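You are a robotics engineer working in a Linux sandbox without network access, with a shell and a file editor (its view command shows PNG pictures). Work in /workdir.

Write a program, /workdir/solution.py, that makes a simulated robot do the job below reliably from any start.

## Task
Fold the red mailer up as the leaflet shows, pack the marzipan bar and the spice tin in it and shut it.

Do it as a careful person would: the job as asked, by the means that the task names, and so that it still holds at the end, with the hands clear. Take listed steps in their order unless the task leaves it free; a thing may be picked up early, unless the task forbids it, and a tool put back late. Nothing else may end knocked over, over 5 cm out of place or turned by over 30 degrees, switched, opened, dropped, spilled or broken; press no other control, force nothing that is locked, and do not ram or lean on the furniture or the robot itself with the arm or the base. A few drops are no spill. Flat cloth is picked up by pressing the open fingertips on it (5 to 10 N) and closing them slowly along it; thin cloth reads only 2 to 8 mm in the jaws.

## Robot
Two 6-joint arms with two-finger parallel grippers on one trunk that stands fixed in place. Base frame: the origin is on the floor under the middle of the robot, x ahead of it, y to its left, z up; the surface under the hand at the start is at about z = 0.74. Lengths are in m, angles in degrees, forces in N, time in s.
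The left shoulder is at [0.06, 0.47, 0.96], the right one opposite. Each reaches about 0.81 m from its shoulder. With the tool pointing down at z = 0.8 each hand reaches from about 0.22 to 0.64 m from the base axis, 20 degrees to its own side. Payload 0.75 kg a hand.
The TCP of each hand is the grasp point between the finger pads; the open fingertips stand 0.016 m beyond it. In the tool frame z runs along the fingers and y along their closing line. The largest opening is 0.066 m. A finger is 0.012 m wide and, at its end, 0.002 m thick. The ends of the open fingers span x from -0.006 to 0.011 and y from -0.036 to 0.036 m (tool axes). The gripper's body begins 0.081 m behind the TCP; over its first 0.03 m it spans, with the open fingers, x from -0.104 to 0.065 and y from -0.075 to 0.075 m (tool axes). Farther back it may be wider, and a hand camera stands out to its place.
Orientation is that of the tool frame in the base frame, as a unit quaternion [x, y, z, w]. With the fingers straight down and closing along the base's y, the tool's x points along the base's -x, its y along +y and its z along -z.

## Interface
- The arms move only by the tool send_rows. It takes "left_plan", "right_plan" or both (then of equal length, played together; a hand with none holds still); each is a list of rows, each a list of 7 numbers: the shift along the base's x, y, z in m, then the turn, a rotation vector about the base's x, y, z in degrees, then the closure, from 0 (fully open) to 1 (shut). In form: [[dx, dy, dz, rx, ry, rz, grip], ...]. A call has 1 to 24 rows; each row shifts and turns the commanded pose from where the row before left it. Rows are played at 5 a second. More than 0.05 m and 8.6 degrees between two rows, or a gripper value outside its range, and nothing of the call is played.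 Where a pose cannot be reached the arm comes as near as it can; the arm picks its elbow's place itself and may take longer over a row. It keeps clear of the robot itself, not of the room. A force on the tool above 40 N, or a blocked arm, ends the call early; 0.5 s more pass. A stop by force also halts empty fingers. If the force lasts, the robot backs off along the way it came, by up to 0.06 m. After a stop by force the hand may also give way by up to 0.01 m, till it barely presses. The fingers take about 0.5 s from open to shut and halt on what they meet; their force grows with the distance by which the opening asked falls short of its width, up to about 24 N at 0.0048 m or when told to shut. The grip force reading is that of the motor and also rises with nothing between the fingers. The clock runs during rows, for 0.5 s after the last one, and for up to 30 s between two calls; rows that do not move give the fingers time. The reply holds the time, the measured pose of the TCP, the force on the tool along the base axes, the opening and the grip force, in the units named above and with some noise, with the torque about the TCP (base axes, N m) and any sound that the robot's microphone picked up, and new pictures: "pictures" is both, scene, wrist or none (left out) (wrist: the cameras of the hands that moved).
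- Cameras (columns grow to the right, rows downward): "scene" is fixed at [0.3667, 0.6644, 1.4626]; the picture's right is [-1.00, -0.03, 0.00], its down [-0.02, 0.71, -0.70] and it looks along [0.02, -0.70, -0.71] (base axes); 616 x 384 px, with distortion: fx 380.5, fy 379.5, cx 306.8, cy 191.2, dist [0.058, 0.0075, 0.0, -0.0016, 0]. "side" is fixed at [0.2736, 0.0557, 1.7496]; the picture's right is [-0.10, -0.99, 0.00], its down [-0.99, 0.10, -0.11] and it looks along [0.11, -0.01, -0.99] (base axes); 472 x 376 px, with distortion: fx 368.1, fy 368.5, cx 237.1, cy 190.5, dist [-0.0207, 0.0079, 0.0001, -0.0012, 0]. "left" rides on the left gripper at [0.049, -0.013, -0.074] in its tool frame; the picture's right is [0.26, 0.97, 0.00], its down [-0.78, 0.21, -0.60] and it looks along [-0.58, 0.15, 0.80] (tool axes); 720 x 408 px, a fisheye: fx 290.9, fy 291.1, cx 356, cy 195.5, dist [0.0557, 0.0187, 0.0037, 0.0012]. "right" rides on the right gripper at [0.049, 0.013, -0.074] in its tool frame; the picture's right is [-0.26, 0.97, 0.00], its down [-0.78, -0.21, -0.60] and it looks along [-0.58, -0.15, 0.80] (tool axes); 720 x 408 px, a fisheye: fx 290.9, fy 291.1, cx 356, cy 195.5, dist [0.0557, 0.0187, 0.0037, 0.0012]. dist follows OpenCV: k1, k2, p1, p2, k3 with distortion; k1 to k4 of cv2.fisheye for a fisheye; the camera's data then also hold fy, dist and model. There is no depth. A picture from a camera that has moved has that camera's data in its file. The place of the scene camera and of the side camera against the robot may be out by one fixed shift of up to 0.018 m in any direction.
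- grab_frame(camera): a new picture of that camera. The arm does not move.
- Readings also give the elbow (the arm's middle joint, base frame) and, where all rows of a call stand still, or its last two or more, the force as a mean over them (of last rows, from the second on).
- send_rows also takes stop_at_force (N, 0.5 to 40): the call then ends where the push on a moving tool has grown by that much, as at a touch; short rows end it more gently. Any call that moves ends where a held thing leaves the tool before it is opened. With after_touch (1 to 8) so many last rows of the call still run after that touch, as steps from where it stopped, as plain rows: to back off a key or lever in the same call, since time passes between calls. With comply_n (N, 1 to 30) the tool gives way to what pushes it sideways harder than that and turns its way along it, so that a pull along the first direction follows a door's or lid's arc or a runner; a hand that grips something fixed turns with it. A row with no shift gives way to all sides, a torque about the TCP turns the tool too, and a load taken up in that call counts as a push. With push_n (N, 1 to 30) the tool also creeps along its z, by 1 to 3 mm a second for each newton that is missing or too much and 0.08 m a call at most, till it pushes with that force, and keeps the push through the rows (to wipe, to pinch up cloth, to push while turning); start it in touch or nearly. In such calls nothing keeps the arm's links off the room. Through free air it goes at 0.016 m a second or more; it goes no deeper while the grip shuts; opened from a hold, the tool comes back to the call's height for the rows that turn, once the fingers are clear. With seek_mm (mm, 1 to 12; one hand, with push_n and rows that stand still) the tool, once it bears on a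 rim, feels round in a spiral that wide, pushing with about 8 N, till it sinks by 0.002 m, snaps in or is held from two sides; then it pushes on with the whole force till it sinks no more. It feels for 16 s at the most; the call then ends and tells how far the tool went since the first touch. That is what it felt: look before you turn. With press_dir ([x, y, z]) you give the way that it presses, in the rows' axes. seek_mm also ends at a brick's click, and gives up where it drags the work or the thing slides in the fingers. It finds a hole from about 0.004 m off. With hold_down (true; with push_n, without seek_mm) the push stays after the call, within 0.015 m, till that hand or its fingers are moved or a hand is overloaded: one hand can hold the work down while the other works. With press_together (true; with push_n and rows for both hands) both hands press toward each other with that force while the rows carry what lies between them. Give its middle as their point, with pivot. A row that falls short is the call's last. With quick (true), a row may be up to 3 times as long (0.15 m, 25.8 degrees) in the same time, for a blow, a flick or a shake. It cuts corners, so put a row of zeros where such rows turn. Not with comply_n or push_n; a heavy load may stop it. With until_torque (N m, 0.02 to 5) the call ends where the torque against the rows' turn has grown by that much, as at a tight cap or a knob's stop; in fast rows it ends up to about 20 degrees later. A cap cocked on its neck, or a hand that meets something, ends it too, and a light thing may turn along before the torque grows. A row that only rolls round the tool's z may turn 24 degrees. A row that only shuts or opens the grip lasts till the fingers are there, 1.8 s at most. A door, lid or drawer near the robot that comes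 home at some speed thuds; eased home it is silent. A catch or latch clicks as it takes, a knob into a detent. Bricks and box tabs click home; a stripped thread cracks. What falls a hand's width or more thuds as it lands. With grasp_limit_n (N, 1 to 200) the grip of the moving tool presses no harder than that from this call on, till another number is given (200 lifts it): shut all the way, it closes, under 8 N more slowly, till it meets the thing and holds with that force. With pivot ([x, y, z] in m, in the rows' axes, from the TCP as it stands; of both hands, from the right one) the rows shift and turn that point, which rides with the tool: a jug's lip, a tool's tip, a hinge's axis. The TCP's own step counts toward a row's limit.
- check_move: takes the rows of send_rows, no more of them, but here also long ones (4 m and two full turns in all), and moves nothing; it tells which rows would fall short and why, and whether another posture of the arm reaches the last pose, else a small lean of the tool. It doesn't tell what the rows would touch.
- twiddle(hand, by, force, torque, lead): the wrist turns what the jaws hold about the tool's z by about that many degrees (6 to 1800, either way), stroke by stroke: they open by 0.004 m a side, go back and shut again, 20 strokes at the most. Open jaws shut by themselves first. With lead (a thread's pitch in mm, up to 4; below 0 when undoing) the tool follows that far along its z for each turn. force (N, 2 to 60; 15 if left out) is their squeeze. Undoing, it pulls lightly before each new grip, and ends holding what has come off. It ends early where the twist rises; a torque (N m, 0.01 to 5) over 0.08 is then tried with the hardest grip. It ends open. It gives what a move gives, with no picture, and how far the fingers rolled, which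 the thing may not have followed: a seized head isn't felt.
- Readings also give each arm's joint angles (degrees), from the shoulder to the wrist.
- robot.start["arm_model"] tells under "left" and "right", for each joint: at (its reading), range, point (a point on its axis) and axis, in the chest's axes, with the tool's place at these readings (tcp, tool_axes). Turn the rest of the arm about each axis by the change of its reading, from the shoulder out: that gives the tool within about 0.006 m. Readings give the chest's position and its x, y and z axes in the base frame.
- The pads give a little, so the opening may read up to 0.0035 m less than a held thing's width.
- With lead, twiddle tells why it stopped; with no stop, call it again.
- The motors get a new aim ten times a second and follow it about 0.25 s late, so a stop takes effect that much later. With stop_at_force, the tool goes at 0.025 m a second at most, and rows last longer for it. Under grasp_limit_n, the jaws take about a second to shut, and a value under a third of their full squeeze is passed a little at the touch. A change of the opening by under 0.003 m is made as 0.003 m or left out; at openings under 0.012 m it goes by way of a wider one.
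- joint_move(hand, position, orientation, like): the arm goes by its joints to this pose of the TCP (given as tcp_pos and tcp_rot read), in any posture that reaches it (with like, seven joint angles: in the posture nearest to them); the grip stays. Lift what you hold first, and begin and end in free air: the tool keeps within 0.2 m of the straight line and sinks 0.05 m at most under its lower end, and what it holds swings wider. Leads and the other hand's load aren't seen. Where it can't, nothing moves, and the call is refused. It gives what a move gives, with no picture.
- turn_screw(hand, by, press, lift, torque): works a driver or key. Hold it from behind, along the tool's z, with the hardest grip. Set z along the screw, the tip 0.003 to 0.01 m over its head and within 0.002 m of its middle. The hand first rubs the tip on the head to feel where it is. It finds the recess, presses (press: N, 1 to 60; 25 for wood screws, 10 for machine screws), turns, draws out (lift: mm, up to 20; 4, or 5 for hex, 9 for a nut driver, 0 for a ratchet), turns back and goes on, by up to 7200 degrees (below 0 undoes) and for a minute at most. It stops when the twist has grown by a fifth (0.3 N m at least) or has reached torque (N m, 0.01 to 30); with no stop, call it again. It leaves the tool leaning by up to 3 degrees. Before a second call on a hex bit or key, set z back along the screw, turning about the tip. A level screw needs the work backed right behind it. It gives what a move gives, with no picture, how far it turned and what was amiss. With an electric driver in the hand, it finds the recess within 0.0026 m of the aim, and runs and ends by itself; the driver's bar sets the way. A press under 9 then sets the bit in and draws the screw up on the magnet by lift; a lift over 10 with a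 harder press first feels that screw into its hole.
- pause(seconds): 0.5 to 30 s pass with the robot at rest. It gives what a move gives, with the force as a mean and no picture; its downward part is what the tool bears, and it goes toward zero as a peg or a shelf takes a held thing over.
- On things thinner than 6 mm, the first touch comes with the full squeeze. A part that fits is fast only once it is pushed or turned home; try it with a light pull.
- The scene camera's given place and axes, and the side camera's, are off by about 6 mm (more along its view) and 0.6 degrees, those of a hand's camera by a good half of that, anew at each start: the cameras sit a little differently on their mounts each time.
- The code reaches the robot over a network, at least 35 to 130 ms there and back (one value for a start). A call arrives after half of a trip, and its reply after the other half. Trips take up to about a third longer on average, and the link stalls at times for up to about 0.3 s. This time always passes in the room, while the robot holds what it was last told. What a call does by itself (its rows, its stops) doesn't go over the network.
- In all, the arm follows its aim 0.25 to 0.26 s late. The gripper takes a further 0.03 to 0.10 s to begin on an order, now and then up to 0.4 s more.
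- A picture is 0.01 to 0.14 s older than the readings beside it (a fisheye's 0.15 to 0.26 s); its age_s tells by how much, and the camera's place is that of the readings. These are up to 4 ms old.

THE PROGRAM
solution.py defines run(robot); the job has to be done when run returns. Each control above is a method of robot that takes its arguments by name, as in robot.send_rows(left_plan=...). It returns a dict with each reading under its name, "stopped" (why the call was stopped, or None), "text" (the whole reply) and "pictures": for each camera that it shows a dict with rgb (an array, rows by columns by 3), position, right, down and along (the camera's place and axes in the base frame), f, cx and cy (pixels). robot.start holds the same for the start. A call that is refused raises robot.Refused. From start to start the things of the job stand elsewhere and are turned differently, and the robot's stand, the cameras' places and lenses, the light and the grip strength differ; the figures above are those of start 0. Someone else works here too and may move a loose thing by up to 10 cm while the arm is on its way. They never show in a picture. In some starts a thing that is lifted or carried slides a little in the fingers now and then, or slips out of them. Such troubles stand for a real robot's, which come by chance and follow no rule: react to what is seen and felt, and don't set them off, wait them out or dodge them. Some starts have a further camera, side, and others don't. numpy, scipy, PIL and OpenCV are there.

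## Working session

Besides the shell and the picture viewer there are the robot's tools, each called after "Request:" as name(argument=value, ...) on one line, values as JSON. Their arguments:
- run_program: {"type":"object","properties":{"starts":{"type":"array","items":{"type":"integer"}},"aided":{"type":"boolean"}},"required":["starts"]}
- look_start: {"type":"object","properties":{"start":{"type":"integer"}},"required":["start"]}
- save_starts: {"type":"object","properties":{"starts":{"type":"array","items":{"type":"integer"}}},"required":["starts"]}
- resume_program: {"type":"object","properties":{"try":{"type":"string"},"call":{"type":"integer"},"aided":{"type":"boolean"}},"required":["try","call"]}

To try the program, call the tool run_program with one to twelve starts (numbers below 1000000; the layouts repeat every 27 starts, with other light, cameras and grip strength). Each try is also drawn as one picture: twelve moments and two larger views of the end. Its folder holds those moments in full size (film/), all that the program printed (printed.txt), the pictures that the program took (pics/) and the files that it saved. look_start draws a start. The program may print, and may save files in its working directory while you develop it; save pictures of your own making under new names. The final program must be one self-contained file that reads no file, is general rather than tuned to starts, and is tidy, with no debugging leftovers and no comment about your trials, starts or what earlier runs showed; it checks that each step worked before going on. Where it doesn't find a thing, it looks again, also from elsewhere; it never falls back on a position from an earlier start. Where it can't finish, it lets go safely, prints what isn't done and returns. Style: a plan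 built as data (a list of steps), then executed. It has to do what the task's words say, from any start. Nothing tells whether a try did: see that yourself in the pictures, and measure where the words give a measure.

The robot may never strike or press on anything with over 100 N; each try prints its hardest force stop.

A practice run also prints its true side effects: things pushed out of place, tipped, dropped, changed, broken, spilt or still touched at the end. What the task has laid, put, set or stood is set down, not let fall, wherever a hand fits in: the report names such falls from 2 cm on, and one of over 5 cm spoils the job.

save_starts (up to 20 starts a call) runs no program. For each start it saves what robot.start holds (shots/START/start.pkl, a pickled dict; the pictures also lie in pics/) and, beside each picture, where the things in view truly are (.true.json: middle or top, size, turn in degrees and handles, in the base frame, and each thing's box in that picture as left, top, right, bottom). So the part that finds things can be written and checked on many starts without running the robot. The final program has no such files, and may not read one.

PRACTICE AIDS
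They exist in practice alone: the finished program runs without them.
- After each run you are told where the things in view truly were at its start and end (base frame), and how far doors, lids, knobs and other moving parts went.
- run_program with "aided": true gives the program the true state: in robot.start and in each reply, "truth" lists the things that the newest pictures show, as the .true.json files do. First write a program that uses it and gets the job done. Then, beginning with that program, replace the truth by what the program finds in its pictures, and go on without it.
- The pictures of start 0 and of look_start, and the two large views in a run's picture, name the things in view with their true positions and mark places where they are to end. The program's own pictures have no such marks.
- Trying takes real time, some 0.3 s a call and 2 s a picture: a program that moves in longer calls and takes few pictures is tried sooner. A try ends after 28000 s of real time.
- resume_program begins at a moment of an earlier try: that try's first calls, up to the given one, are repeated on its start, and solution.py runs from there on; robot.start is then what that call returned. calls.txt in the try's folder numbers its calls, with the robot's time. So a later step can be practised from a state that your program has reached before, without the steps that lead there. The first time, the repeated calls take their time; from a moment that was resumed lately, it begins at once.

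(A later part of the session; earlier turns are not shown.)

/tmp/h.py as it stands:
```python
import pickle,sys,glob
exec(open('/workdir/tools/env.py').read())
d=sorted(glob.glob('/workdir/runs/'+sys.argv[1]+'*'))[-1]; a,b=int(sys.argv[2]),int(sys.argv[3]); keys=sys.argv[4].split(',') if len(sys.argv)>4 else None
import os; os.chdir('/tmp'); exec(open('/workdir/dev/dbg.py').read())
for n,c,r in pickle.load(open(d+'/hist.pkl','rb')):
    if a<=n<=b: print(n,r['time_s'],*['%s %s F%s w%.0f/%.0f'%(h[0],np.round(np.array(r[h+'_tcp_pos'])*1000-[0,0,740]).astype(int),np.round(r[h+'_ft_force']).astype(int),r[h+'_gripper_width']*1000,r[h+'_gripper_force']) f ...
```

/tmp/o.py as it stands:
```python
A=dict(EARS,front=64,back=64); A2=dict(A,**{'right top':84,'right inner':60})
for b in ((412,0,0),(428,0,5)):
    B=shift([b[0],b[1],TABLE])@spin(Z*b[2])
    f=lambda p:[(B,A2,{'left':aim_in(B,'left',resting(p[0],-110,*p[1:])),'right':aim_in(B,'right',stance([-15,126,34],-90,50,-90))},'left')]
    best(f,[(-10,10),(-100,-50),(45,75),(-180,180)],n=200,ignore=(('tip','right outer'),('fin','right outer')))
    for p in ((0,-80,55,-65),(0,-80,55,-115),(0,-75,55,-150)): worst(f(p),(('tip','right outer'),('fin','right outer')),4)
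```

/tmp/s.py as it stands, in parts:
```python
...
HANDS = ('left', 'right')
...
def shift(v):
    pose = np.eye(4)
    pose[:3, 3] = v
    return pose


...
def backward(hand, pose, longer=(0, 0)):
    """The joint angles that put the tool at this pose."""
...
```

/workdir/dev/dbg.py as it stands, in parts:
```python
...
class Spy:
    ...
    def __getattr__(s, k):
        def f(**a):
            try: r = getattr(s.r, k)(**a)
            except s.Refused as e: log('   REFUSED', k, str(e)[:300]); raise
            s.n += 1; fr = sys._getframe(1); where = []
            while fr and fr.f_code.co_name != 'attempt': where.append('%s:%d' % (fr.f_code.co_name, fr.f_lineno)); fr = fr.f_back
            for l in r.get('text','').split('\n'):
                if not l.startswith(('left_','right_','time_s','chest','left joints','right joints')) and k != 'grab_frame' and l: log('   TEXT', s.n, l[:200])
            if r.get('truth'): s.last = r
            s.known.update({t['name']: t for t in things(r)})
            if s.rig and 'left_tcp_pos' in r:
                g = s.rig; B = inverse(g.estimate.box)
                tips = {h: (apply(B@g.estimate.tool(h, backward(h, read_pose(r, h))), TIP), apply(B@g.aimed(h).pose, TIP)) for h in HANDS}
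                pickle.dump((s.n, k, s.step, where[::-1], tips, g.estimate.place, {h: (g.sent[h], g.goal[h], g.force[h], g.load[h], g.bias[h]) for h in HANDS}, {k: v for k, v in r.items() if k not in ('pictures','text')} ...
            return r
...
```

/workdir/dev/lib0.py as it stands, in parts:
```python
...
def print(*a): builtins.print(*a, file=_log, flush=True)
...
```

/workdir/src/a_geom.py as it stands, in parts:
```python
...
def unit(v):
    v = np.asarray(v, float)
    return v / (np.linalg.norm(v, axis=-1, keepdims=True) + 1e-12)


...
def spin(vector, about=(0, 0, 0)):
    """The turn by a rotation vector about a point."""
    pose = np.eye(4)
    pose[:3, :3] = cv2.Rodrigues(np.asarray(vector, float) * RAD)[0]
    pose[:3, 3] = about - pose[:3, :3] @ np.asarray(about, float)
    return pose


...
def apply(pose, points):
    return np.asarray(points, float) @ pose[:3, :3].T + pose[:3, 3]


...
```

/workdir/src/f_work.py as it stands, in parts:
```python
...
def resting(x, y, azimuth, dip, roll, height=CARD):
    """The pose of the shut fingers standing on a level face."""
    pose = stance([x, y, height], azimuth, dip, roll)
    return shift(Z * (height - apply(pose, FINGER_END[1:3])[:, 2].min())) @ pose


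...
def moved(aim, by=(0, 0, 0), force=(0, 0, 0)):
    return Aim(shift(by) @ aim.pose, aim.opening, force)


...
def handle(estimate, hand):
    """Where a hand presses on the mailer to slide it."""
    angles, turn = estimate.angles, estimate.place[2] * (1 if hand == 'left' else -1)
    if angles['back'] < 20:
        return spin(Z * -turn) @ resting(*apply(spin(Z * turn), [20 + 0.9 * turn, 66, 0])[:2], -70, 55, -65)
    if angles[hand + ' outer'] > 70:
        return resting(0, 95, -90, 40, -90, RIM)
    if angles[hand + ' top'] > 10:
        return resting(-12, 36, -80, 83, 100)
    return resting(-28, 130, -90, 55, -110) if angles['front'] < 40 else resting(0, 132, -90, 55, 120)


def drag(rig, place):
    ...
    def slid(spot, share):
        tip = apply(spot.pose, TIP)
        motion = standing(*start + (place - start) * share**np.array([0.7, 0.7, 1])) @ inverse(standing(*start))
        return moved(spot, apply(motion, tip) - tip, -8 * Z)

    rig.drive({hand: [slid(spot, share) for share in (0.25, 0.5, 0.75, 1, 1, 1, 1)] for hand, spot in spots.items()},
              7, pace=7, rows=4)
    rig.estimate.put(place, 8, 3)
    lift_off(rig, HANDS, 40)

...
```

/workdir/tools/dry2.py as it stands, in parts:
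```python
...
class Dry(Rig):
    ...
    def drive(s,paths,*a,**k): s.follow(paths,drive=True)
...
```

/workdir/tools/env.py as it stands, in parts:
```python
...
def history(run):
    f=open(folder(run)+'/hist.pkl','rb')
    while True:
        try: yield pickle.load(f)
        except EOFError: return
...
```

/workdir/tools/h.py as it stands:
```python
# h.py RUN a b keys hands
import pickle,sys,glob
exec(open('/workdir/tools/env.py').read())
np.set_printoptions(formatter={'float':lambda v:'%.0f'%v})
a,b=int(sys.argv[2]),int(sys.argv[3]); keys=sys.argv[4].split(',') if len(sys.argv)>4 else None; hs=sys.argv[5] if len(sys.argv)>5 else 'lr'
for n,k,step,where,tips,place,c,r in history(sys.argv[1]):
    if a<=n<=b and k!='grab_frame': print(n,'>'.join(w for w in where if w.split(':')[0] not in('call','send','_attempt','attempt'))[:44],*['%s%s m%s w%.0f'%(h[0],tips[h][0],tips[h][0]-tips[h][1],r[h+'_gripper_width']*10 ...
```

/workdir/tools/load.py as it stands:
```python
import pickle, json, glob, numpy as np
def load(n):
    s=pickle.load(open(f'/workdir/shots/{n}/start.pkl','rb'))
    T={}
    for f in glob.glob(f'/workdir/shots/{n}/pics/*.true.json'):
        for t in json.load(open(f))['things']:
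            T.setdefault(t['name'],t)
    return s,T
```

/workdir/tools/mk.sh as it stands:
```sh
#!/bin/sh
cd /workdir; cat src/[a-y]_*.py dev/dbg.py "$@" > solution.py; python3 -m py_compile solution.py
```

```bash
cd /workdir; sed -i "s/if not l.startswith(('left_',/if not l.startswith(('stops so far','left_',/" dev/dbg.py; python3 tools/h.py 049_0 61 83 B; python3 - <<'E'
exec(open('/workdir/tools/env.py').read())
np.set_printoptions(formatter={'float':lambda v:'%.0f'%v})
for n,k,step,where,tips,place,c,r in history('049_0'):
    if n in (61,62,65,66,72,73,76,77,78,79,80,81,85,88,89,132,134,135,136,137) and k!='grab_frame':
        print(n,*[(h[0],np.array(r[h+'_ft_force']),np.array(r[h+'_joint angles']),c[h][3]) for h in HANDS])
E
```

```text
61 bring:1204>drag:1154>approach:1912>swing:983 l[-3 63 40] m[-2 -3 -4] w0 r[39 -65 43] m[-2 1 -1] w0 (317,10,741 y-22 t0) B=-0.0
62 bring:1204>drag:1154>approach:1912>swing:988 l[-2 63 40] m[-2 -3 -4] w0 r[39 -64 42] m[-2 2 -2] w0 (317,10,741 y-22 t0) B=-0.0
65 bring:1204>drag:1155>press_down:1908>press_d l[2 65 5] m[3 -1 1] w0 r[42 -63 4] m[1 3 -0] w0 (318,10,741 y-22 t0) B=0.0
66 bring:1204>drag:1162>drive:943 l[3 66 6] m[2 -1 2] w0 r[46 -52 7] m[-18 4 3] w0 (320,10,741 y-22 t0) B=0.0
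67 withdraw:1133>retrace:1007 l[5 65 49] m[6 -1 5] w0 r[46 -53 6] m[0 -1 -0] w0 (320,10,741 y-22 t0) B=0.0
68 withdraw:1133>retrace:1007 l[4 66 48] m[5 -0 4] w0 r[43 -64 45] m[2 2 1] w0 (319,10,741 y-22 t0) B=0.0
69 survey:1896>survey:1182>look_from:1176>swing l[-26 138 154] m[6 1 4] w66 r[5 -129 152] m[2 2 2] w66 (319,10,741 y-22 t0) B=0.0
72 bring:1204>drag:1154>approach:1912>swing:983 l[2 64 48] m[2 -2 4] w0 r[40 -66 47] m[-1 -0 2] w0 (319,10,741 y-22 t0) B=0.0
73 bring:1204>drag:1154>approach:1912>swing:988 l[3 64 45] m[3 -2 1] w0 r[40 -66 46] m[-1 0 2] w0 (319,10,741 y-22 t0) B=0.0
76 bring:1204>drag:1155>press_down:1908>press_d l[-0 66 5] m[0 0 1] w0 r[41 -65 4] m[0 1 -0] w0 (321,8,741 y-22 t0) B=0.0
77 bring:1204>drag:1162>drive:943 l[0 67 5] m[-1 1 1] w0 r[46 -57 4] m[-18 0 -1] w0 (322,8,741 y-22 t0) B=0.0
78 bring:1204>drag:1162>drive:943 l[-0 68 6] m[2 4 2] w0 r[78 -44 4] m[-3 3 -1] w0 (329,7,741 y-17 t0) B=0.0
79 bring:1204>drag:1162>drive:943 l[-1 68 6] m[4 8 2] w0 r[93 -34 3] m[-2 2 -1] w0 (338,7,741 y-12 t0) B=0.0
80 bring:1204>drag:1162>drive:943 l[-11 53 6] m[-6 -7 2] w0 r[93 -34 3] m[-2 2 -1] w0 (338,6,742 y-12 t0) B=0.1
81 bring:1204>drag:1165>lift_off:1101>follow:93 l[-1 69 40] m[-1 3 -4] w0 r[43 -66 43] m[2 0 -1] w0 (338,6,741 y-12 t0) B=0.0
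82 bring:1205>survey:1896>survey:1182>look_from l[-32 137 147] m[-2 2 -3] w66 r[-28 -135 152] m[2 0 2] w66 (338,6,741 y-12 t0) 
61 ('l', array([-6, 7, 4]), array([48, 28, 0, 115, 73, 14, -22]), array([0, 0, 0])) ('r', array([-5, -7, 4]), array([51, 26, 0, 117, 77, 12, -25]), array([0, 0, 0]))
62 ('l', array([-4, 6, 6]), array([48, 28, 0, 115, 74, 14, -22]), array([0, 0, 0])) ('r', array([-3, -5, 3]), array([51, 27, 0, 116, 79, 11, -27]), array([0, 0, 0]))
65 ('l', array([-4, 4, 15]), array([47, 34, 0, 114, 98, 14, -47]), array([0, 0, 0])) ('r', array([-6, -9, 19]), array([51, 33, 0, 116, 112, 12, -61]), array([0, 0, 0]))
66 ('l', array([2, -1, 1]), array([47, 34, 0, 114, 100, 13, -50]), array([0, 0, 0])) ('r', array([3, 3, 0]), array([50, 34, 0, 113, 96, 13, -47]), array([0, 0, 0]))
72 ('l', array([-5, 6, 4]), array([47, 27, 0, 114, 73, 16, -21]), array([0, 0, 0])) ('r', array([-6, -7, 4]), array([51, 26, 0, 117, 79, 11, -27]), array([0, 0, 0]))
73 ('l', array([1, -0, 4]), array([47, 28, 0, 114, 75, 15, -24]), array([0, 0, 0])) ('r', array([-4, -8, 5]), array([51, 26, 0, 117, 78, 11, -26]), array([0, 0, 0]))
76 ('l', array([-8, 9, 20]), array([47, 34, 0, 115, 101, 14, -50]), array([0, 0, 0])) ('r', array([-3, -3, 9]), array([51, 33, 0, 116, 110, 11, -58]), array([0, 0, 0]))
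77 ('l', array([-0, 2, 18]), array([47, 34, 0, 115, 100, 14, -50]), array([0, 0, 0])) ('r', array([-16, -13, 23]), array([50, 34, 0, 113, 96, 12, -46]), array([0, 0, 0]))
78 ('l', array([7, -7, -1]), array([47, 33, 0, 115, 101, 14, -50]), array([2, -2, -0])) ('r', array([-11, -7, 12]), array([47, 36, 0, 108, 84, 13, -36]), array([6, 4, -0]))
79 ('l', array([5, -0, 1]), array([48, 33, 0, 115, 103, 13, -51]), array([2, -4, -0])) ('r', array([-15, -9, 19]), array([45, 38, 0, 105, 77, 14, -29]), array([3, -1, -0]))
80 ('l', array([3, -3, 2]), array([49, 33, 0, 115, 104, 14, -53]), array([1, -7, -0])) ('r', array([-11, -5, 17]), array([45, 38, 0, 105, 76, 14, -28]), array([1, -4, 0]))
81 ('l', array([6, -8, -8]), array([48, 28, 0, 116, 77, 14, -24]), array([0, 0, 0])) ('r', array([7, 8, -9]), array([45, 32, 0, 105, 59, 17, -11]), array([0, 0, 0]))
85 ('l', array([-6, 7, 4]), array([46, 30, 0, 111, 66, 16, -16]), array([0, 0, 0])) ('r', array([-6, -7, 5]), array([48, 28, 0, 113, 71, 13, -21]), array([0, 0, 0]))
88 ('l', array([-4, 5, 17]), array([46, 35, 0, 111, 92, 15, -43]), array([0, 0, 0])) ('r', array([-3, -5, 11]), array([48, 34, 0, 112, 97, 12, -47]), array([0, 0, 0]))
89 ('l', array([-3, 1, 2]), array([46, 34, 0, 112, 92, 14, -42]), array([0, 0, 0])) ('r', array([2, 3, -2]), array([48, 35, 0, 111, 93, 13, -44]), array([0, 0, 0]))
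134 ('l', array([-10, 11, 24]), array([43, 35, 0, 110, 87, 16, -39]), array([0, 0, 0])) ('r', array([-3, -8, 16]), array([47, 37, 0, 108, 84, 13, -36]), array([0, 0, 0]))
135 ('l', array([9, -3, 3]), array([44, 34, 0, 112, 92, 14, -43]), array([0, 0, 0])) ('r', array([-0, 3, 0]), array([47, 36, 0, 108, 83, 13, -35]), array([0, 0, 0]))
136 ('l', array([11, -2, 3]), array([45, 34, 0, 113, 95, 14, -44]), array([-3, -0, 0])) ('r', array([-10, -8, 18]), array([46, 36, 0, 108, 84, 14, -36]), array([1, -0, -0]))
137 ('l', array([5, -7, -8]), array([47, 28, 0, 113, 72, 15, -21]), array([0, 0, 0])) ('r', array([6, 7, -8]), array([46, 31, 0, 108, 63, 16, -14]), array([0, 0, 0]))
```

```bash
cd /workdir; for s in 1 4 7 8; do echo == $s; grep -v "stops so far" runs/049_start$s/log.txt | grep -A40 "STEP 3" | cut -c1-130 | grep -v -e AMISS -e renew -e approach| head -24; done
```

```text
== 1
STEP 3 raise the back wall call 56 t 90.5
   TEXT 61 stopped in row 4 (left hand): the force on the tool passed its limit at 40 N (the readings are from after the stop); th
  survey 67 place [337.6 50.2 30.6] err [7.6 0.2 -0.4] t0 B=1/? lid=-1/? Lw=1/0
STEP 3 raise the back wall call 67 t 109.0
   TEXT 72 stopped in row 4 (left hand): the force on the tool passed its limit at 40 N (the readings are from after the stop); th
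  survey 77 place [340.6 35.4 27.7] err [7.6 1.4 -0.3] t0 B=1/? lid=-2/? Lw=1/0
STEP 3 raise the back wall call 77 t 128.4
  survey 88 place [351.6 -0.6 19.6] err [6.6 1.4 -0.4] t0 
   TEXT 94 stopped in row 2 (left hand): the force on the tool passed its limit at 40 N (the readings are from after the stop); th
  survey 99 place [357.5 -2.3 16.6] err [7.5 0.7 -0.4] t0 B=2/-0 lid=-2/? Lw=-0/?
STEP 3 raise the back wall call 99 t 166.6
   TEXT 105 stopped in row 2 (left hand): the force on the tool passed its limit at 40 N (the readings are from after the stop); t
  survey 110 place [355.5 -2.2 15.4] err [7.5 0.8 -0.6] t0 B=2/0 lid=-2/? Lw=-2/?
STEP 3 raise the back wall call 110 t 186.6
  survey 120 place [353.8 -3.4 14.5] err [6.8 0.6 -0.5] t0 
  survey 130 place [351.9 -3.5 13.4] err [6.9 1.5 -0.6] t0 
  survey 140 place [352.3 -5.4 12.8] err [6.3 1.6 -0.2] t0 
  survey 150 place [345.2 0.4 10.9] err [7.2 1.4 -0.1] t0 
  survey 160 place [346.3 -1.2 10.1] err [7.3 0.8 0.1] t0 
  survey 165 place [346.7 -1.9 9.8] err [7.7 0.1 -0.2] t0 B=1/0 lid=-1/? Lw=-1/?
END 165 273.6 (339,-2,741 y10 t0) 
== 4
STEP 3 raise the back wall call 53 t 83.3
   TEXT 58 stopped in row 4 (right hand): the force on the tool passed its limit at 40 N (the readings are from after the stop); t
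  survey 64 place [290.3 8.6 -18.3] err [-6.7 1.6 -0.3] t0 B=1/0 lid=-1/? Lw=0/?
STEP 3 raise the back wall call 64 t 101.6
   TEXT 70 stopped in row 4 (left hand): the force on the tool passed its limit at 40 N (the readings are from after the stop); th
  survey 76 place [294.5 11.6 -18.1] err [-7.5 1.6 -0.1] t0 B=1/0 lid=-1/? Lw=0/?
STEP 3 raise the back wall call 76 t 122.0
   TEXT 81 stopped in row 4 (right hand): the force on the tool passed its limit at 40 N (the readings are from after the stop); t
  survey 87 place [306.4 13.8 -17.5] err [-7.6 1.8 -0.5] t0 B=1/0 lid=-1/? Lw=-0/?
STEP 3 raise the back wall call 87 t 141.8
   TEXT 92 stopped in row 4 (right hand): the force on the tool passed its limit at 40 N (the readings are from after the stop); t
  survey 98 place [312.4 13.4 -17.2] err [-7.6 2.4 -0.2] t0 B=1/0 lid=-1/? Lw=-0/?
STEP 3 raise the back wall call 98 t 162.1
   TEXT 103 stopped in row 4 (left hand): the force on the tool passed its limit at 40 N (the readings are from after the stop); t
  survey 109 place [316.3 13.7 -17.1] err [-6.7 1.7 -0.1] t0 B=1/0 lid=-1/? Lw=-0/?
END 109 181.2 (323,12,741 y-17 t0) Lbe=0.8 Lfe=0.7 Rbe=1.1 Rfe=0.7
== 7
STEP 3 raise the back wall call 54 t 88.0
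  survey 65 place [336.7 8.2 -9.9] err [4.7 -0.8 -0.9] t0 
   TEXT 70 stopped in row 4 (right hand): the force on the tool passed its limit at 40 N (the readings are from after the stop); t
  survey 76 place [336.4 8.8 -9.8] err [4.4 -1.2 -0.8] t0 B=0/0 lid=-0/? Lw=0/?
STEP 3 raise the back wall call 76 t 124.1
  survey 87 place [342.6 8.3 -7.8] err [4.6 -0.7 -0.8] t0 
   TEXT 92 stopped in row 4 (right hand): the force on the tool passed its limit at 40 N (the readings are from after the stop); t
  survey 98 place [344.3 7.3 -7.3] err [5.3 -1.7 -0.3] t0 B=0/-0 lid=-0/? Lw=-0/?
STEP 3 raise the back wall call 98 t 161.5
   TEXT 103 stopped in row 4 (right hand): the force on the tool passed its limit at 40 N (the readings are from after the stop); 
  survey 109 place [344.7 9.2 -7.0] err [4.7 -0.8 -1.0] t0 B=0/0 lid=-1/? Lw=0/?
STEP 3 raise the back wall call 109 t 180.2
  survey 120 place [350.2 12.0 -6.4] err [4.2 -1.0 -0.4] t0 
  survey 130 place [351.8 8.3 -5.8] err [4.8 -1.7 -0.8] t0 
  survey 140 place [353.3 7.6 -5.8] err [5.3 -1.4 -0.8] t0 
  survey 150 place [351.9 6.8 -5.1] err [3.9 -1.2 -0.1] t0 
  survey 160 place [352.8 6.2 -5.2] err [4.8 -0.8 -0.2] t0 
  survey 165 place [353.5 6.5 -5.3] err [5.5 -0.5 -0.3] t0 B=0/0 lid=-0/? Lw=0/?
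STEP 3 raise the back wall call 165 t 268.7
  survey 175 place [353.1 6.1 -5.0] err [5.1 -1.9 -1.0] t0 
  survey 185 place [353.3 5.8 -4.7] err [5.3 -1.2 -0.7] t0 
  survey 195 place [353.0 5.5 -4.4] err [5.0 -1.5 -0.4] t0 
  survey 205 place [352.9 5.7 -4.0] err [4.9 -0.3 -0.0] t0 
  survey 215 place [353.7 3.7 -3.8] err [4.7 -0.3 -0.8] t0 
== 8
STEP 3 raise the back wall call 53 t 85.8
  survey 64 place [352.9 -5.3 4.6] err [-0.1 -4.3 -0.4] t0 
  survey 115 place [355.3 -1.7 5.1] err [-0.7 -4.7 -0.9] t0 B=51/? lid=-0/? Lw=15/15
END 115 185.0 (356,3,741 y6 t0) Lw=15.4
```

```bash
cd /workdir; cat tools/st.py; cat tools/dry2.py | head -60; python3 - <<'E'
exec(open('/workdir/tools/env.py').read())
np.set_printoptions(formatter={'float':lambda v:'%.0f'%v})
for dip,az,roll in ((55,-80,-90),(70,-80,-90),(78,-80,-90),(70,-60,-90)):
  print(dip,az,roll)
  for x,y in ((310,130),(365,130),(400,60),(450,150),(400,240),(520,90),(545,60),(480,10)):
    q=backward('left',shift([0,0,740])@resting(x,y,az,dip,roll)); print('  ',x,y,q)
E
```

```text
# usage: st.py RUN:call ... -> dev/st.py with STATES
import sys,pickle,zlib,base64,glob
out={}
for a in sys.argv[1:]:
    r,n=a.split(':'); d=glob.glob('/workdir/runs/'+r+'*')[0]; raw=open(f'{d}/state_{int(n):04d}.pkl','rb').read(); s=pickle.loads(raw)
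    out[s[4:6]]=base64.b64encode(zlib.compress(raw)).decode(); print(d.split('/')[-1],'call',s[2],'step',s[3],'t',s[4])
open('/workdir/dev/st.py','w').write('STATES = %r\n'%out)
# dry run of the real skills: dry(func, args, box, angles)
exec(open('/workdir/tools/check.py').read())
_on=on; _last={}
def on(panel,point,angles):
    global _last
    _last={k:v for k,v in angles.items()} if len(angles)<8 else {}
    return _on(panel,point,angles)
_fold_up=fold_up
_moved=moved
class Dry(Rig):
    def __init__(s, box, angles):
        s.estimate=E=Estimate({}); E.put(box,1,1); s.ang=dict(angles); s.at={}; s.n=0; s.load={h:np.zeros(3) for h in HANDS}; s.force=dict(s.load)
        for k,v in angles.items(): E.expect(k,v,1)
        s.width={h:0 for h in HANDS}; s.moments=[]; s.bad={}; s.tags={}; s.holder=None; s.clicks=0; s.trail={h:[] for h in HANDS}; s.slide=None
        E.update=lambda *a:0; E.agreement=lambda *a:(99,0); s.box0=E.box
    def aim(s,hand,pose,opening=0,force=(0,0,0)):
        global _last
        a=Rig.aim(s,hand,pose,opening,force); a.folds={k.replace('left',hand):v for k,v in _last.items()}; _last={}; return a
    def aimed(s,h): return s.at[h]
    def tool(s,h): return s.at[h].pose if h in s.at else sided(h,tool_at([300,400,1000],-Z))
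    def miss(s,h): return np.zeros(3)
    settle=learn=look=call=lambda *a,**k: None
    def swing(s,aims):
        s.q={h:backward(h,s.at[h].pose if h in s.at else aims[h].pose if h in aims else s.tool(h)) for h in HANDS}; s.opening={h:s.at[h].opening if h in s.at else 0 for h in HANDS}
        s.ang=s.estimate.angles
        qs={h:w for h,w in s.routes(aims).items() if h in s.at}
        for t in range(1,12) if qs else ():
            at=dict(s.at); at.update({h:Aim(forward(h,w[t])[0],aims[h].opening) for h,w in qs.items()})
            for k,v in gaps(s.estimate.box,s.ang,at).items():
                if v<(-5 if k[0]=='hands' else 8) and k[0] in ['hands']+[h[0] for h in qs]: s.bad.setdefault('SWING %s:%s/%s'%(k[0],k[1][:4],short(k[2])),[]).append((s.n+1,v))
        s.follow({h:[Aim(a.pose,a.opening)] for h,a in aims.items()},swing=True)
    def grip(s,h,w,**k): a=s.at[h]; s.follow({h:[Aim(a.pose,w or getattr(s,'thick',0))]}); return s.width[h]
    def drive(s,paths,*a,**k): s.follow(paths,drive=True)
    def follow(s,paths,*a,**kw):
        box=s.estimate.box
        for i in range(max(map(len,paths.values()))):
            old={} if kw.get('swing') else dict(s.at)
            for h,p in paths.items():
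                s.at[h]=p[min(i,len(p)-1)]
                for k,v in getattr(s.at[h],'folds',{}).items(): s.ang[k]=max(v,min(s.ang.get(k,0),s.rest.get(k.split()[-1],0))) if not kw.get('drive') else max(v,min(s.ang.get(k,0),s.rest.get(k.split()[-1],0)))
                if s.at[h].opening==0 and hasattr(s,'thick'): s.at[h]=Aim(s.at[h].pose,s.thick)
                s.width[h]=s.at[h].opening
            if s.slide is not None and kw.get('drive'):
                sh=min(1,(i+1)/4); box=standing(*s.estimate.place+(s.slide-s.estimate.place)*sh**np.array([.7,.7,1]))
            s.n+=1; s.moments.append((box,dict(s.ang),dict(s.at)))
            tag='%d%s'%(s.n,''.join('/%d'%v for h in paths for v in getattr(s.at[h],'folds',{}).values()))
            for k,v in gaps(*s.moments[-1]).items():
                if s.only and k[2] not in('platform','leaflet',''): continue
                if v<(-1 if k[1][:3]=='tip' and k[2]=='table' else -9 if k[1][:3]=='tip' else -2 if k[1][:3]=='fin' else 6 if k[2] in('platform','leaflet') else -5 if k[0]=='hands' else 3): s.bad.setdefault('%s:%s/%s'%(k[0],k[1][:4],short(k[2])),[]).append((s.n,v))
            for h,pose in [(h,blend(old.get(h,a).pose@shift(TIP),a.pose@shift(TIP),t)@shift(-TIP)) for h,a in s.at.items() for t in (.2,.4,.6,.8,1)]:
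                q=backward(h,pose); d=np.linalg.norm(pose[:3,3]-WRIST*pose[:3,2]-SHOULDER[h])
                for k,v,bad in (('reach',d,d>592),('bend',q[4],q[4]<12 or q[4]>120),('roll4',q[3],abs(q[3])>167),('roll6',q[5],abs(q[5])>167),('shoulder',q[1],q[1]>77)):
                    if bad: s.bad.setdefault(h[0]+':'+k,[]).append((s.n,v))
            s.tags[s.n]=tag
def tell(r,head=''):
    out=[]
    for k,v in r.bad.items():
        rows=sorted({n for n,_ in v}); runs=[[rows[0]]]
        for n in rows[1:]:
            if n==runs[-1][-1]+1: runs[-1].append(n)
55 -80 -90
   310 130 [-43 40 116 -104 21 47]
   365 130 [-37 44 106 -84 23 31]
   400 60 [-42 52 89 -63 23 4]
   450 150 [-28 50 91 -63 31 16]
   400 240 [-18 42 111 -76 31 40]
   520 90 [-30 63 64 -45 38 -7]
   545 60 [-32 70 49 -39 43 -17]
   480 10 [-40 65 59 -41 34 -20]
70 -80 -90
   310 130 [-48 39 107 -33 19 -27]
   365 130 [-42 44 98 -29 25 -27]
   400 60 [-45 53 78 -20 34 -40]
   450 150 [-33 51 83 -26 35 -23]
   400 240 [-25 40 106 -37 27 -3]
   520 90 [-34 66 52 -19 50 -34]
   545 60 [-35 76 31 -16 59 -39]
   480 10 [-43 70 43 -15 52 -45]
78 -80 -90
   310 130 [-50 41 101 -13 28 -49]
   365 130 [-44 46 92 -13 34 -44]
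   400 60 [-47 56 70 -9 44 -51]
   450 150 [-35 53 77 -12 42 -37]
   400 240 [-29 41 101 -18 31 -24]
   520 90 [-36 70 42 -10 60 -42]
   545 60 [-37 86 9 -8 76 -46]
   480 10 [-45 77 28 -8 66 -52]
70 -60 -90
   310 130 [-52 38 110 -13 13 -69]
   365 130 [-45 42 101 -16 18 -61]
   400 60 [-48 52 81 -9 28 -71]
   450 150 [-35 49 87 -18 27 -50]
   400 240 [-28 38 110 -36 18 -25]
   520 90 [-36 63 58 -12 41 -59]
   545 60 [-37 71 41 -10 50 -62]
   480 10 [-46 67 49 -7 45 -71]
```

```bash
cd /workdir; python3 - <<'E'
p='src/f_work.py'; s=open(p).read()
s=s.replace("""        return spin(Z * -turn) @ resting(*apply(spin(Z * turn), [20 + 0.9 * turn, 66, 0])[:2], -70, 55, -65)
""","""        return resting(*((175, 70) if turn > 0 else (20, 130)), -90 - turn, 55, -90)
""")
s=s.replace("""        return moved(spot, apply(motion, tip) - tip, -8 * Z)

    rig.drive({hand: [slid(spot, share) for share in (0.25, 0.5, 0.75, 1, 1, 1, 1)] for hand, spot in spots.items()},
              7, pace=7, rows=4)
""","""        return moved(spot, apply(motion, tip) - tip, -8 * Z)

    ways = {hand: [slid(spot, share) for share in (0.25, 0.5, 0.75, 1, 1, 1, 1)] for hand, spot in spots.items()}
    rig.load = {hand: 4 * unit((ways[hand][0].pose - spots[hand].pose)[:3, 3]) for hand in HANDS}
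    rig.drive(ways, 8, pace=6)
""")
open(p,'w').write(s)
E
python3 tools/st.py 049_start0:60 049_start1:56 049_start4:53 049_start7:54; echo "STOP = 4" > dev/o.py; tools/mk.sh dev/st.py dev/o.py; grep -n "def unit" -A3 src/a_geom.py; sed -n 60,100p tools/dry2.py
```

```text
049_start0 call 60 step 3 t 92.3
049_start1 call 56 step 3 t 90.5
049_start4 call 53 step 3 t 83.3
049_start7 call 54 step 3 t 88.0
26:def unit(v):
27-    v = np.asarray(v, float)
28-    return v / (np.linalg.norm(v, axis=-1, keepdims=True) + 1e-12)
29-
            if n==runs[-1][-1]+1: runs[-1].append(n)
            else: runs.append([n])
        out.append('%s %.0f..%.0f @%s'%(k,min(x for _,x in v),max(x for _,x in v),','.join((r.tags[u[0]] if not r.only else str(u[0]))+('-%d'%u[-1] if len(u)>1 else '') for u in runs[:3])))
    if out or not r.only: print(head,' | '.join(out))
def dry(func,args=(),box=(412,0,0),angles={},after={},lookouts=None,only=False,show=(),az=150,el=30,cols=4,rest={},**kw):
    r=Dry(box,angles); r.only=only; r.rest=dict(dict(back=50,front=0,ear=92,wing=0),**rest); vars(r).update(kw)
    for l in (lookouts or [LOW])[-1:]: look_from(r,l)
    func(r,*args)
    for k,v in after.items(): r.estimate.expect(k,v,1)
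    for l in lookouts or [LOW]: look_from(r,l)
    tell(r,'%s%s %s:'%(func.__name__,[a for a in args if isinstance(a,str)],tuple(int(v) for v in box)))
    if show: sheet([render(*r.moments[i-1],az=az,el=el,tag=str(i)) for i in show],cols)
    return r
HALF={'back':51,'left wing':14}; BACK=dict(HALF,back=87); W=dict(HALF,back=72,front=83); EARSR=dict(W,**{'right back ear':97,'right front ear':97},back=70,front=71)
EARS=dict(EARSR,**{'left back ear':97,'left front ear':97})
def side(h,o,t,i): return {h+' outer':o,h+' top':t,h+' inner':i}
def locked(h): return dict(side(h,90,82,98),**{h+' back ear':90,h+' front ear':90},back=88,front=88)
LIFTR=dict(EARS,**side('right',14,24,4)); KNEER=dict(EARS,**side('right',10,63,2)); UP=dict(KNEER,back=88,front=85); RIGHT=dict(UP,**locked('right'))
LIFTL=dict(RIGHT,**side('left',14,24,4)); KNEEL=dict(RIGHT,**side('left',10,63,2)); TRAY=dict(RIGHT,**locked('left')); WL=dict(TRAY,**{'left wing':94}); WINGS=dict(WL,**{'right wing':94}); TUCK=dict(WINGS,tuck=49); SHUT=dict(TUCK,lid=91,tuck=88)
ALL=[(raise_back,(),NEAR,{},HALF,None),(fold_back,(),FAR,HALF,BACK,None),(fold_front,(),FAR,BACK,W,None),(fold_ears,('right',),CENTRAL,W,EARSR,None),(fold_ears,('left',),CENTRAL,EARSR,EARS,None),
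 (lift_side,('right',),CENTRAL,EARS,LIFTR,None),(bend_knee,('right',),CENTRAL,LIFTR,KNEER,None),(stand_walls,(),CENTRAL,KNEER,UP,None),(roll_side,('right',),CENTRAL,UP,RIGHT,None),
 (lift_side,('left',),CENTRAL,RIGHT,LIFTL,None),(bend_knee,('left',),CENTRAL,LIFTL,KNEEL,None),(roll_side,('left',),CENTRAL,KNEEL,TRAY,None),
 (fold_wing,('left',),CENTRAL,TRAY,WL,[LOW,HIGH]),(fold_wing,('right',),CENTRAL,WL,WINGS,[LOW,HIGH]),(fold_tuck,(),CENTRAL,WINGS,TUCK,[LOW,HIGH]),(shut_lid,(),CENTRAL,TUCK,SHUT,[LOW,HIGH])]
_lock=lock_side
def lock_side(*a):
    with suppress(Trouble): _lock(*a)
exec(sys.argv[1])
```

Request:
resume_program(try="049_start0", call=60, aided=true)

```text
start 0: the program ran to its end; ended at 184 s after 59 calls; force stops 0; side effects: none; picture: runs/050_start0/film.png
truly, at the start (base frame, m): red mailer middle [0.317, 0.01, 0.741], turned -112.0 degrees; marzipan bar middle [0.408, 0.322, 0.749], turned -23.0 degrees; red mailer inside top [0.321, 0.008, 0.743], turned -112.0 degrees; spice tin middle [0.473, -0.269, 0.749], turned -147.0 degrees; red mailer right lid wing middle [0.437, -0.159, 0.741], turned to 0.0 degrees (shut 90.0, open 0.0); red mailer right back ear middle [0.352, -0.134, 0.741], turned to 0.0 degrees (shut 90.0, open 0.0); red mailer lid middle [0.479, -0.057, 0.741], turned to -0.0 degrees (shut 90.0, open 0.0); red mailer right wall top middle [0.254, -0.143, 0.741], turned to 0.0 degrees (shut 90.0, open 0.0); red mailer right outer wall middle [0.268, -0.11, 0.741], turned to -0.0 degrees (shut 90.0, open 0.0); red mailer right inner wall middle [0.241, -0.174, 0.741], turned to 0.0 degrees (shut 90.0, open 0.0); red mailer back wall middle [0.399, -0.024, 0.741], turned to -0.0 degrees (shut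 90.0, open 0.0); red mailer tuck flap middle [0.555, -0.088, 0.741], turned to -0.0 degrees (shut 90.0, open 0.0); red mailer left front ear middle [0.283, 0.154, 0.741], turned to -0.0 degrees (shut 90.0, open 0.0); red mailer left outer wall middle [0.367, 0.13, 0.741], turned to -0.0 degrees (shut 90.0, open 0.0); red mailer left wall top middle [0.38, 0.162, 0.741], turned to 0.0 degrees (shut 90.0, open 0.0); red mailer left inner wall middle [0.393, 0.194, 0.741], turned to 0.0 degrees (shut 90.0, open 0.0)
truly, at the end (base frame, m): red mailer middle [0.35, 0.005, 0.741], turned -85.0 degrees; marzipan bar middle [0.296, 0.377, 0.749], turned -90.0 degrees; red mailer inside top [0.354, 0.005, 0.743], turned -85.0 degrees; spice tin middle [0.303, -0.374, 0.749], turned -89.0 degrees; red mailer right wall top middle [0.365, -0.16, 0.742], turned to -0.0 degrees (shut 90.0, open 0.0); red mailer right outer wall middle [0.362, -0.125, 0.742], turned to 0.0 degrees (shut 90.0, open 0.0); red mailer left wall top middle [0.335, 0.169, 0.742], turned to 0.4 degrees (shut 90.0, open 0.0); red mailer left outer wall middle [0.339, 0.134, 0.742], turned to 0.1 degrees (shut 90.0, open 0.0); red mailer right inner wall middle [0.368, -0.194, 0.742], turned to -0.0 degrees (shut 90.0, open 0.0); red mailer left inner wall middle [0.332, 0.203, 0.742], turned to -0.0 degrees (shut 90.0, open 0.0); red mailer right front ear middle [0.275, -0.123, 0.742], turned to 0.1 degrees (shut 90.0, open 0.0); red mailer left front ear middle [0.253, 0.116, 0.742], turned to 0.0 degrees (shut 90.0, open 0.0); red mailer right back ear middle [0.436, -0.108, 0.765], turned to 0.3 degrees (shut 90.0, open 0.0); red mailer left back ear middle [0.415, 0.131, 0.765], turned to 0.1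 degrees (shut 90.0, open 0.0); red mailer left lid wing middle [0.466, 0.125, 0.837], turned to 13.9 degrees (shut 90.0, open 0.0); red mailer right lid wing middle [0.49, -0.094, 0.834], turned to 0.5 degrees (shut 90.0, open 0.0)
truly, parts that move: red mailer right lid wing turns from 90 (shut) to 0 (open) degrees: 0 at the start, 0 to 0.5 on the way, 0.5 at the end; red mailer right back ear turns from 90 (shut) to 0 (open) degrees: 0 at the start, 0 to 0.3 on the way, 0.3 at the end; red mailer lid turns from 90 (shut) to 0 (open) degrees: -0 at the start, -0 to 4.4 on the way, 0.9 at the end; red mailer right wall top turns from 90 (shut) to 0 (open) degrees: 0 at the start, 0 to 0 on the way, -0 at the end; red mailer right outer wall turns from 90 (shut) to 0 (open) degrees: -0 at the start, -0 to 0.1 on the way, 0 at the end; red mailer right inner wall turns from 90 (shut) to 0 (open) degrees: 0 at the start, 0 to 0 on the way, -0 at the end; red mailer back wall turns from 90 (shut) to 0 (open) degrees: -0 at the start, -0 to 112.8 on the way, 50.9 at the end; red mailer tuck flap turns from 90 (shut) to 0 (open) degrees: -0 at the start, -0 to 0.3 on the way, 0.3 at the end
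```

Request:
resume_program(try="049_start1", call=56, aided=true)

```text
start 1: the program ran to its end; ended at 183 s after 62 calls; force stops 0; side effects: none; picture: runs/051_start1/film.png
truly, at the start (base frame, m): red mailer middle [0.327, 0.06, 0.741], turned -57.0 degrees; marzipan bar middle [0.321, 0.303, 0.749], turned 7.0 degrees; red mailer inside top [0.331, 0.062, 0.743], turned -57.0 degrees; spice tin middle [0.476, -0.29, 0.749], turned -137.0 degrees; red mailer left back ear middle [0.333, 0.208, 0.741], turned to 0.0 degrees (shut 90.0, open 0.0); red mailer left lid wing middle [0.412, 0.248, 0.741], turned to 0.0 degrees (shut 90.0, open 0.0); red mailer right front ear middle [0.321, -0.088, 0.741], turned to -0.0 degrees (shut 90.0, open 0.0); red mailer back wall middle [0.401, 0.108, 0.741], turned to -0.0 degrees (shut 90.0, open 0.0); red mailer left outer wall middle [0.256, 0.168, 0.741], turned to -0.0 degrees (shut 90.0, open 0.0); red mailer lid middle [0.473, 0.156, 0.741], turned to -0.0 degrees (shut 90.0, open 0.0); red mailer right wall top middle [0.418, -0.078, 0.741], turned to 0.0 degrees (shut 90.0, open 0.0); red mailer right outer wall middle [0.399, -0.049, 0.741], turned to -0.0 degrees (shut 90.0, open 0.0); red mailer left wall top middle [0.236, 0.197, 0.741], turned to 0.0 degrees (shut 90.0, open 0.0); red mailer right inner wall middle [0.437, -0.106, 0.741], turned to 0.0 degrees (shut 90.0, open 0.0); red mailer left inner wall middle [0.218, 0.226, 0.741], turned to 0.0 degrees (shut 90.0, open 0.0); red mailer front wall middle [0.254, 0.011, 0.741], turned to 0.0 degrees (shut 90.0, open 0.0)
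truly, at the end (base frame, m): red mailer middle [0.343, 0.005, 0.741], turned -82.0 degrees; marzipan bar middle [0.29, 0.374, 0.749], turned -91.0 degrees; red mailer inside top [0.347, 0.006, 0.743], turned -82.0 degrees; spice tin middle [0.294, -0.376, 0.749], turned -89.0 degrees; red mailer right wall top middle [0.366, -0.158, 0.742], turned to 0.5 degrees (shut 90.0, open 0.0); red mailer right outer wall middle [0.361, -0.124, 0.742], turned to 0.0 degrees (shut 90.0, open 0.0); red mailer left wall top middle [0.32, 0.168, 0.742], turned to -0.0 degrees (shut 90.0, open 0.0); red mailer left outer wall middle [0.325, 0.134, 0.742], turned to 0.0 degrees (shut 90.0, open 0.0); red mailer right inner wall middle [0.37, -0.192, 0.742], turned to -0.0 degrees (shut 90.0, open 0.0); red mailer right front ear middle [0.274, -0.126, 0.742], turned to 0.0 degrees (shut 90.0, open 0.0); red mailer left front ear middle [0.241, 0.112, 0.742], turned to 0.0 degrees (shut 90.0, open 0.0); red mailer left inner wall middle [0.316, 0.202, 0.742], turned to -0.0 degrees (shut 90.0, open 0.0); red mailer right back ear middle [0.434, -0.104, 0.765], turned to 0.1 degrees (shut 90.0, open 0.0); red mailer left back ear middle [0.401, 0.134, 0.765], turned to 0.4 degrees (shut 90.0, open 0.0); red mailer right lid wing middle [0.488, -0.086, 0.833], turned to 0.3 degrees (shut 90.0, open 0.0); red mailer left lid wing middle [0.455, 0.131, 0.836], turned to 11.1 degrees (shut 90.0, open 0.0)
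truly, parts that move: red mailer left back ear turns from 90 (shut) to 0 (open) degrees: 0 at the start, 0 to 0.5 on the way, 0.4 at the end; red mailer left lid wing turns from 90 (shut) to 0 (open) degrees: 0 at the start, 0 to 28.3 on the way, 11.1 at the end; red mailer right front ear turns from 90 (shut) to 0 (open) degrees: -0 at the start, -0 to -0 on the way, 0 at the end; red mailer back wall turns from 90 (shut) to 0 (open) degrees: -0 at the start, -0 to 112.6 on the way, 50.3 at the end; red mailer left outer wall turns from 90 (shut) to 0 (open) degrees: -0 at the start, -0 to -0 on the way, 0 at the end; red mailer lid turns from 90 (shut) to 0 (open) degrees: -0 at the start, -0 to 4.4 on the way, 0.9 at the end; red mailer right wall top turns from 90 (shut) to 0 (open) degrees: 0 at the start, 0 to 0.5 on the way, 0.5 at the end; red mailer right outer wall turns from 90 (shut) to 0 (open) degrees: -0 at the start, -0.1 to -0 on the way, 0 at the end
```

```bash
cd /workdir; for d in $(ls -d runs/* | tail -2); do echo $d; cut -c1-150 $d/log.txt; done
```

```text
runs/050_start0
STEP 3 raise the back wall call 60 t 92.4
    approach 63 185 12
  survey 76 place [348.4 -1.2 4.5] err [0.4 -3.2 -0.5] t0 
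  survey 119 place [350.6 1.7 4.6] err [0.6 -3.3 -0.4] t0 B=52/? lid=-1/? Lw=13/14
END 119 183.3 (350,5,741 y5 t0) Lw=13.9
runs/051_start1
STEP 3 raise the back wall call 56 t 90.5
    approach 59 169 15
  survey 74 place [346.1 5.1 7.4] err [6.1 4.1 -0.6] t0 
  survey 118 place [349.1 6.5 7.7] err [6.1 1.5 -0.3] t0 B=47/? lid=1/? Lw=13/11
END 118 182.6 (343,5,741 y8 t0) Lw=11.1
```

```bash
cd /workdir; echo "STOP = 99" > dev/o.py; tools/mk.sh dev/o.py; tail -2 solution.py
```

```text
    log('END', spy.n, RIG[0].reply['time_s'], tr(spy.last))
STOP = 99
```

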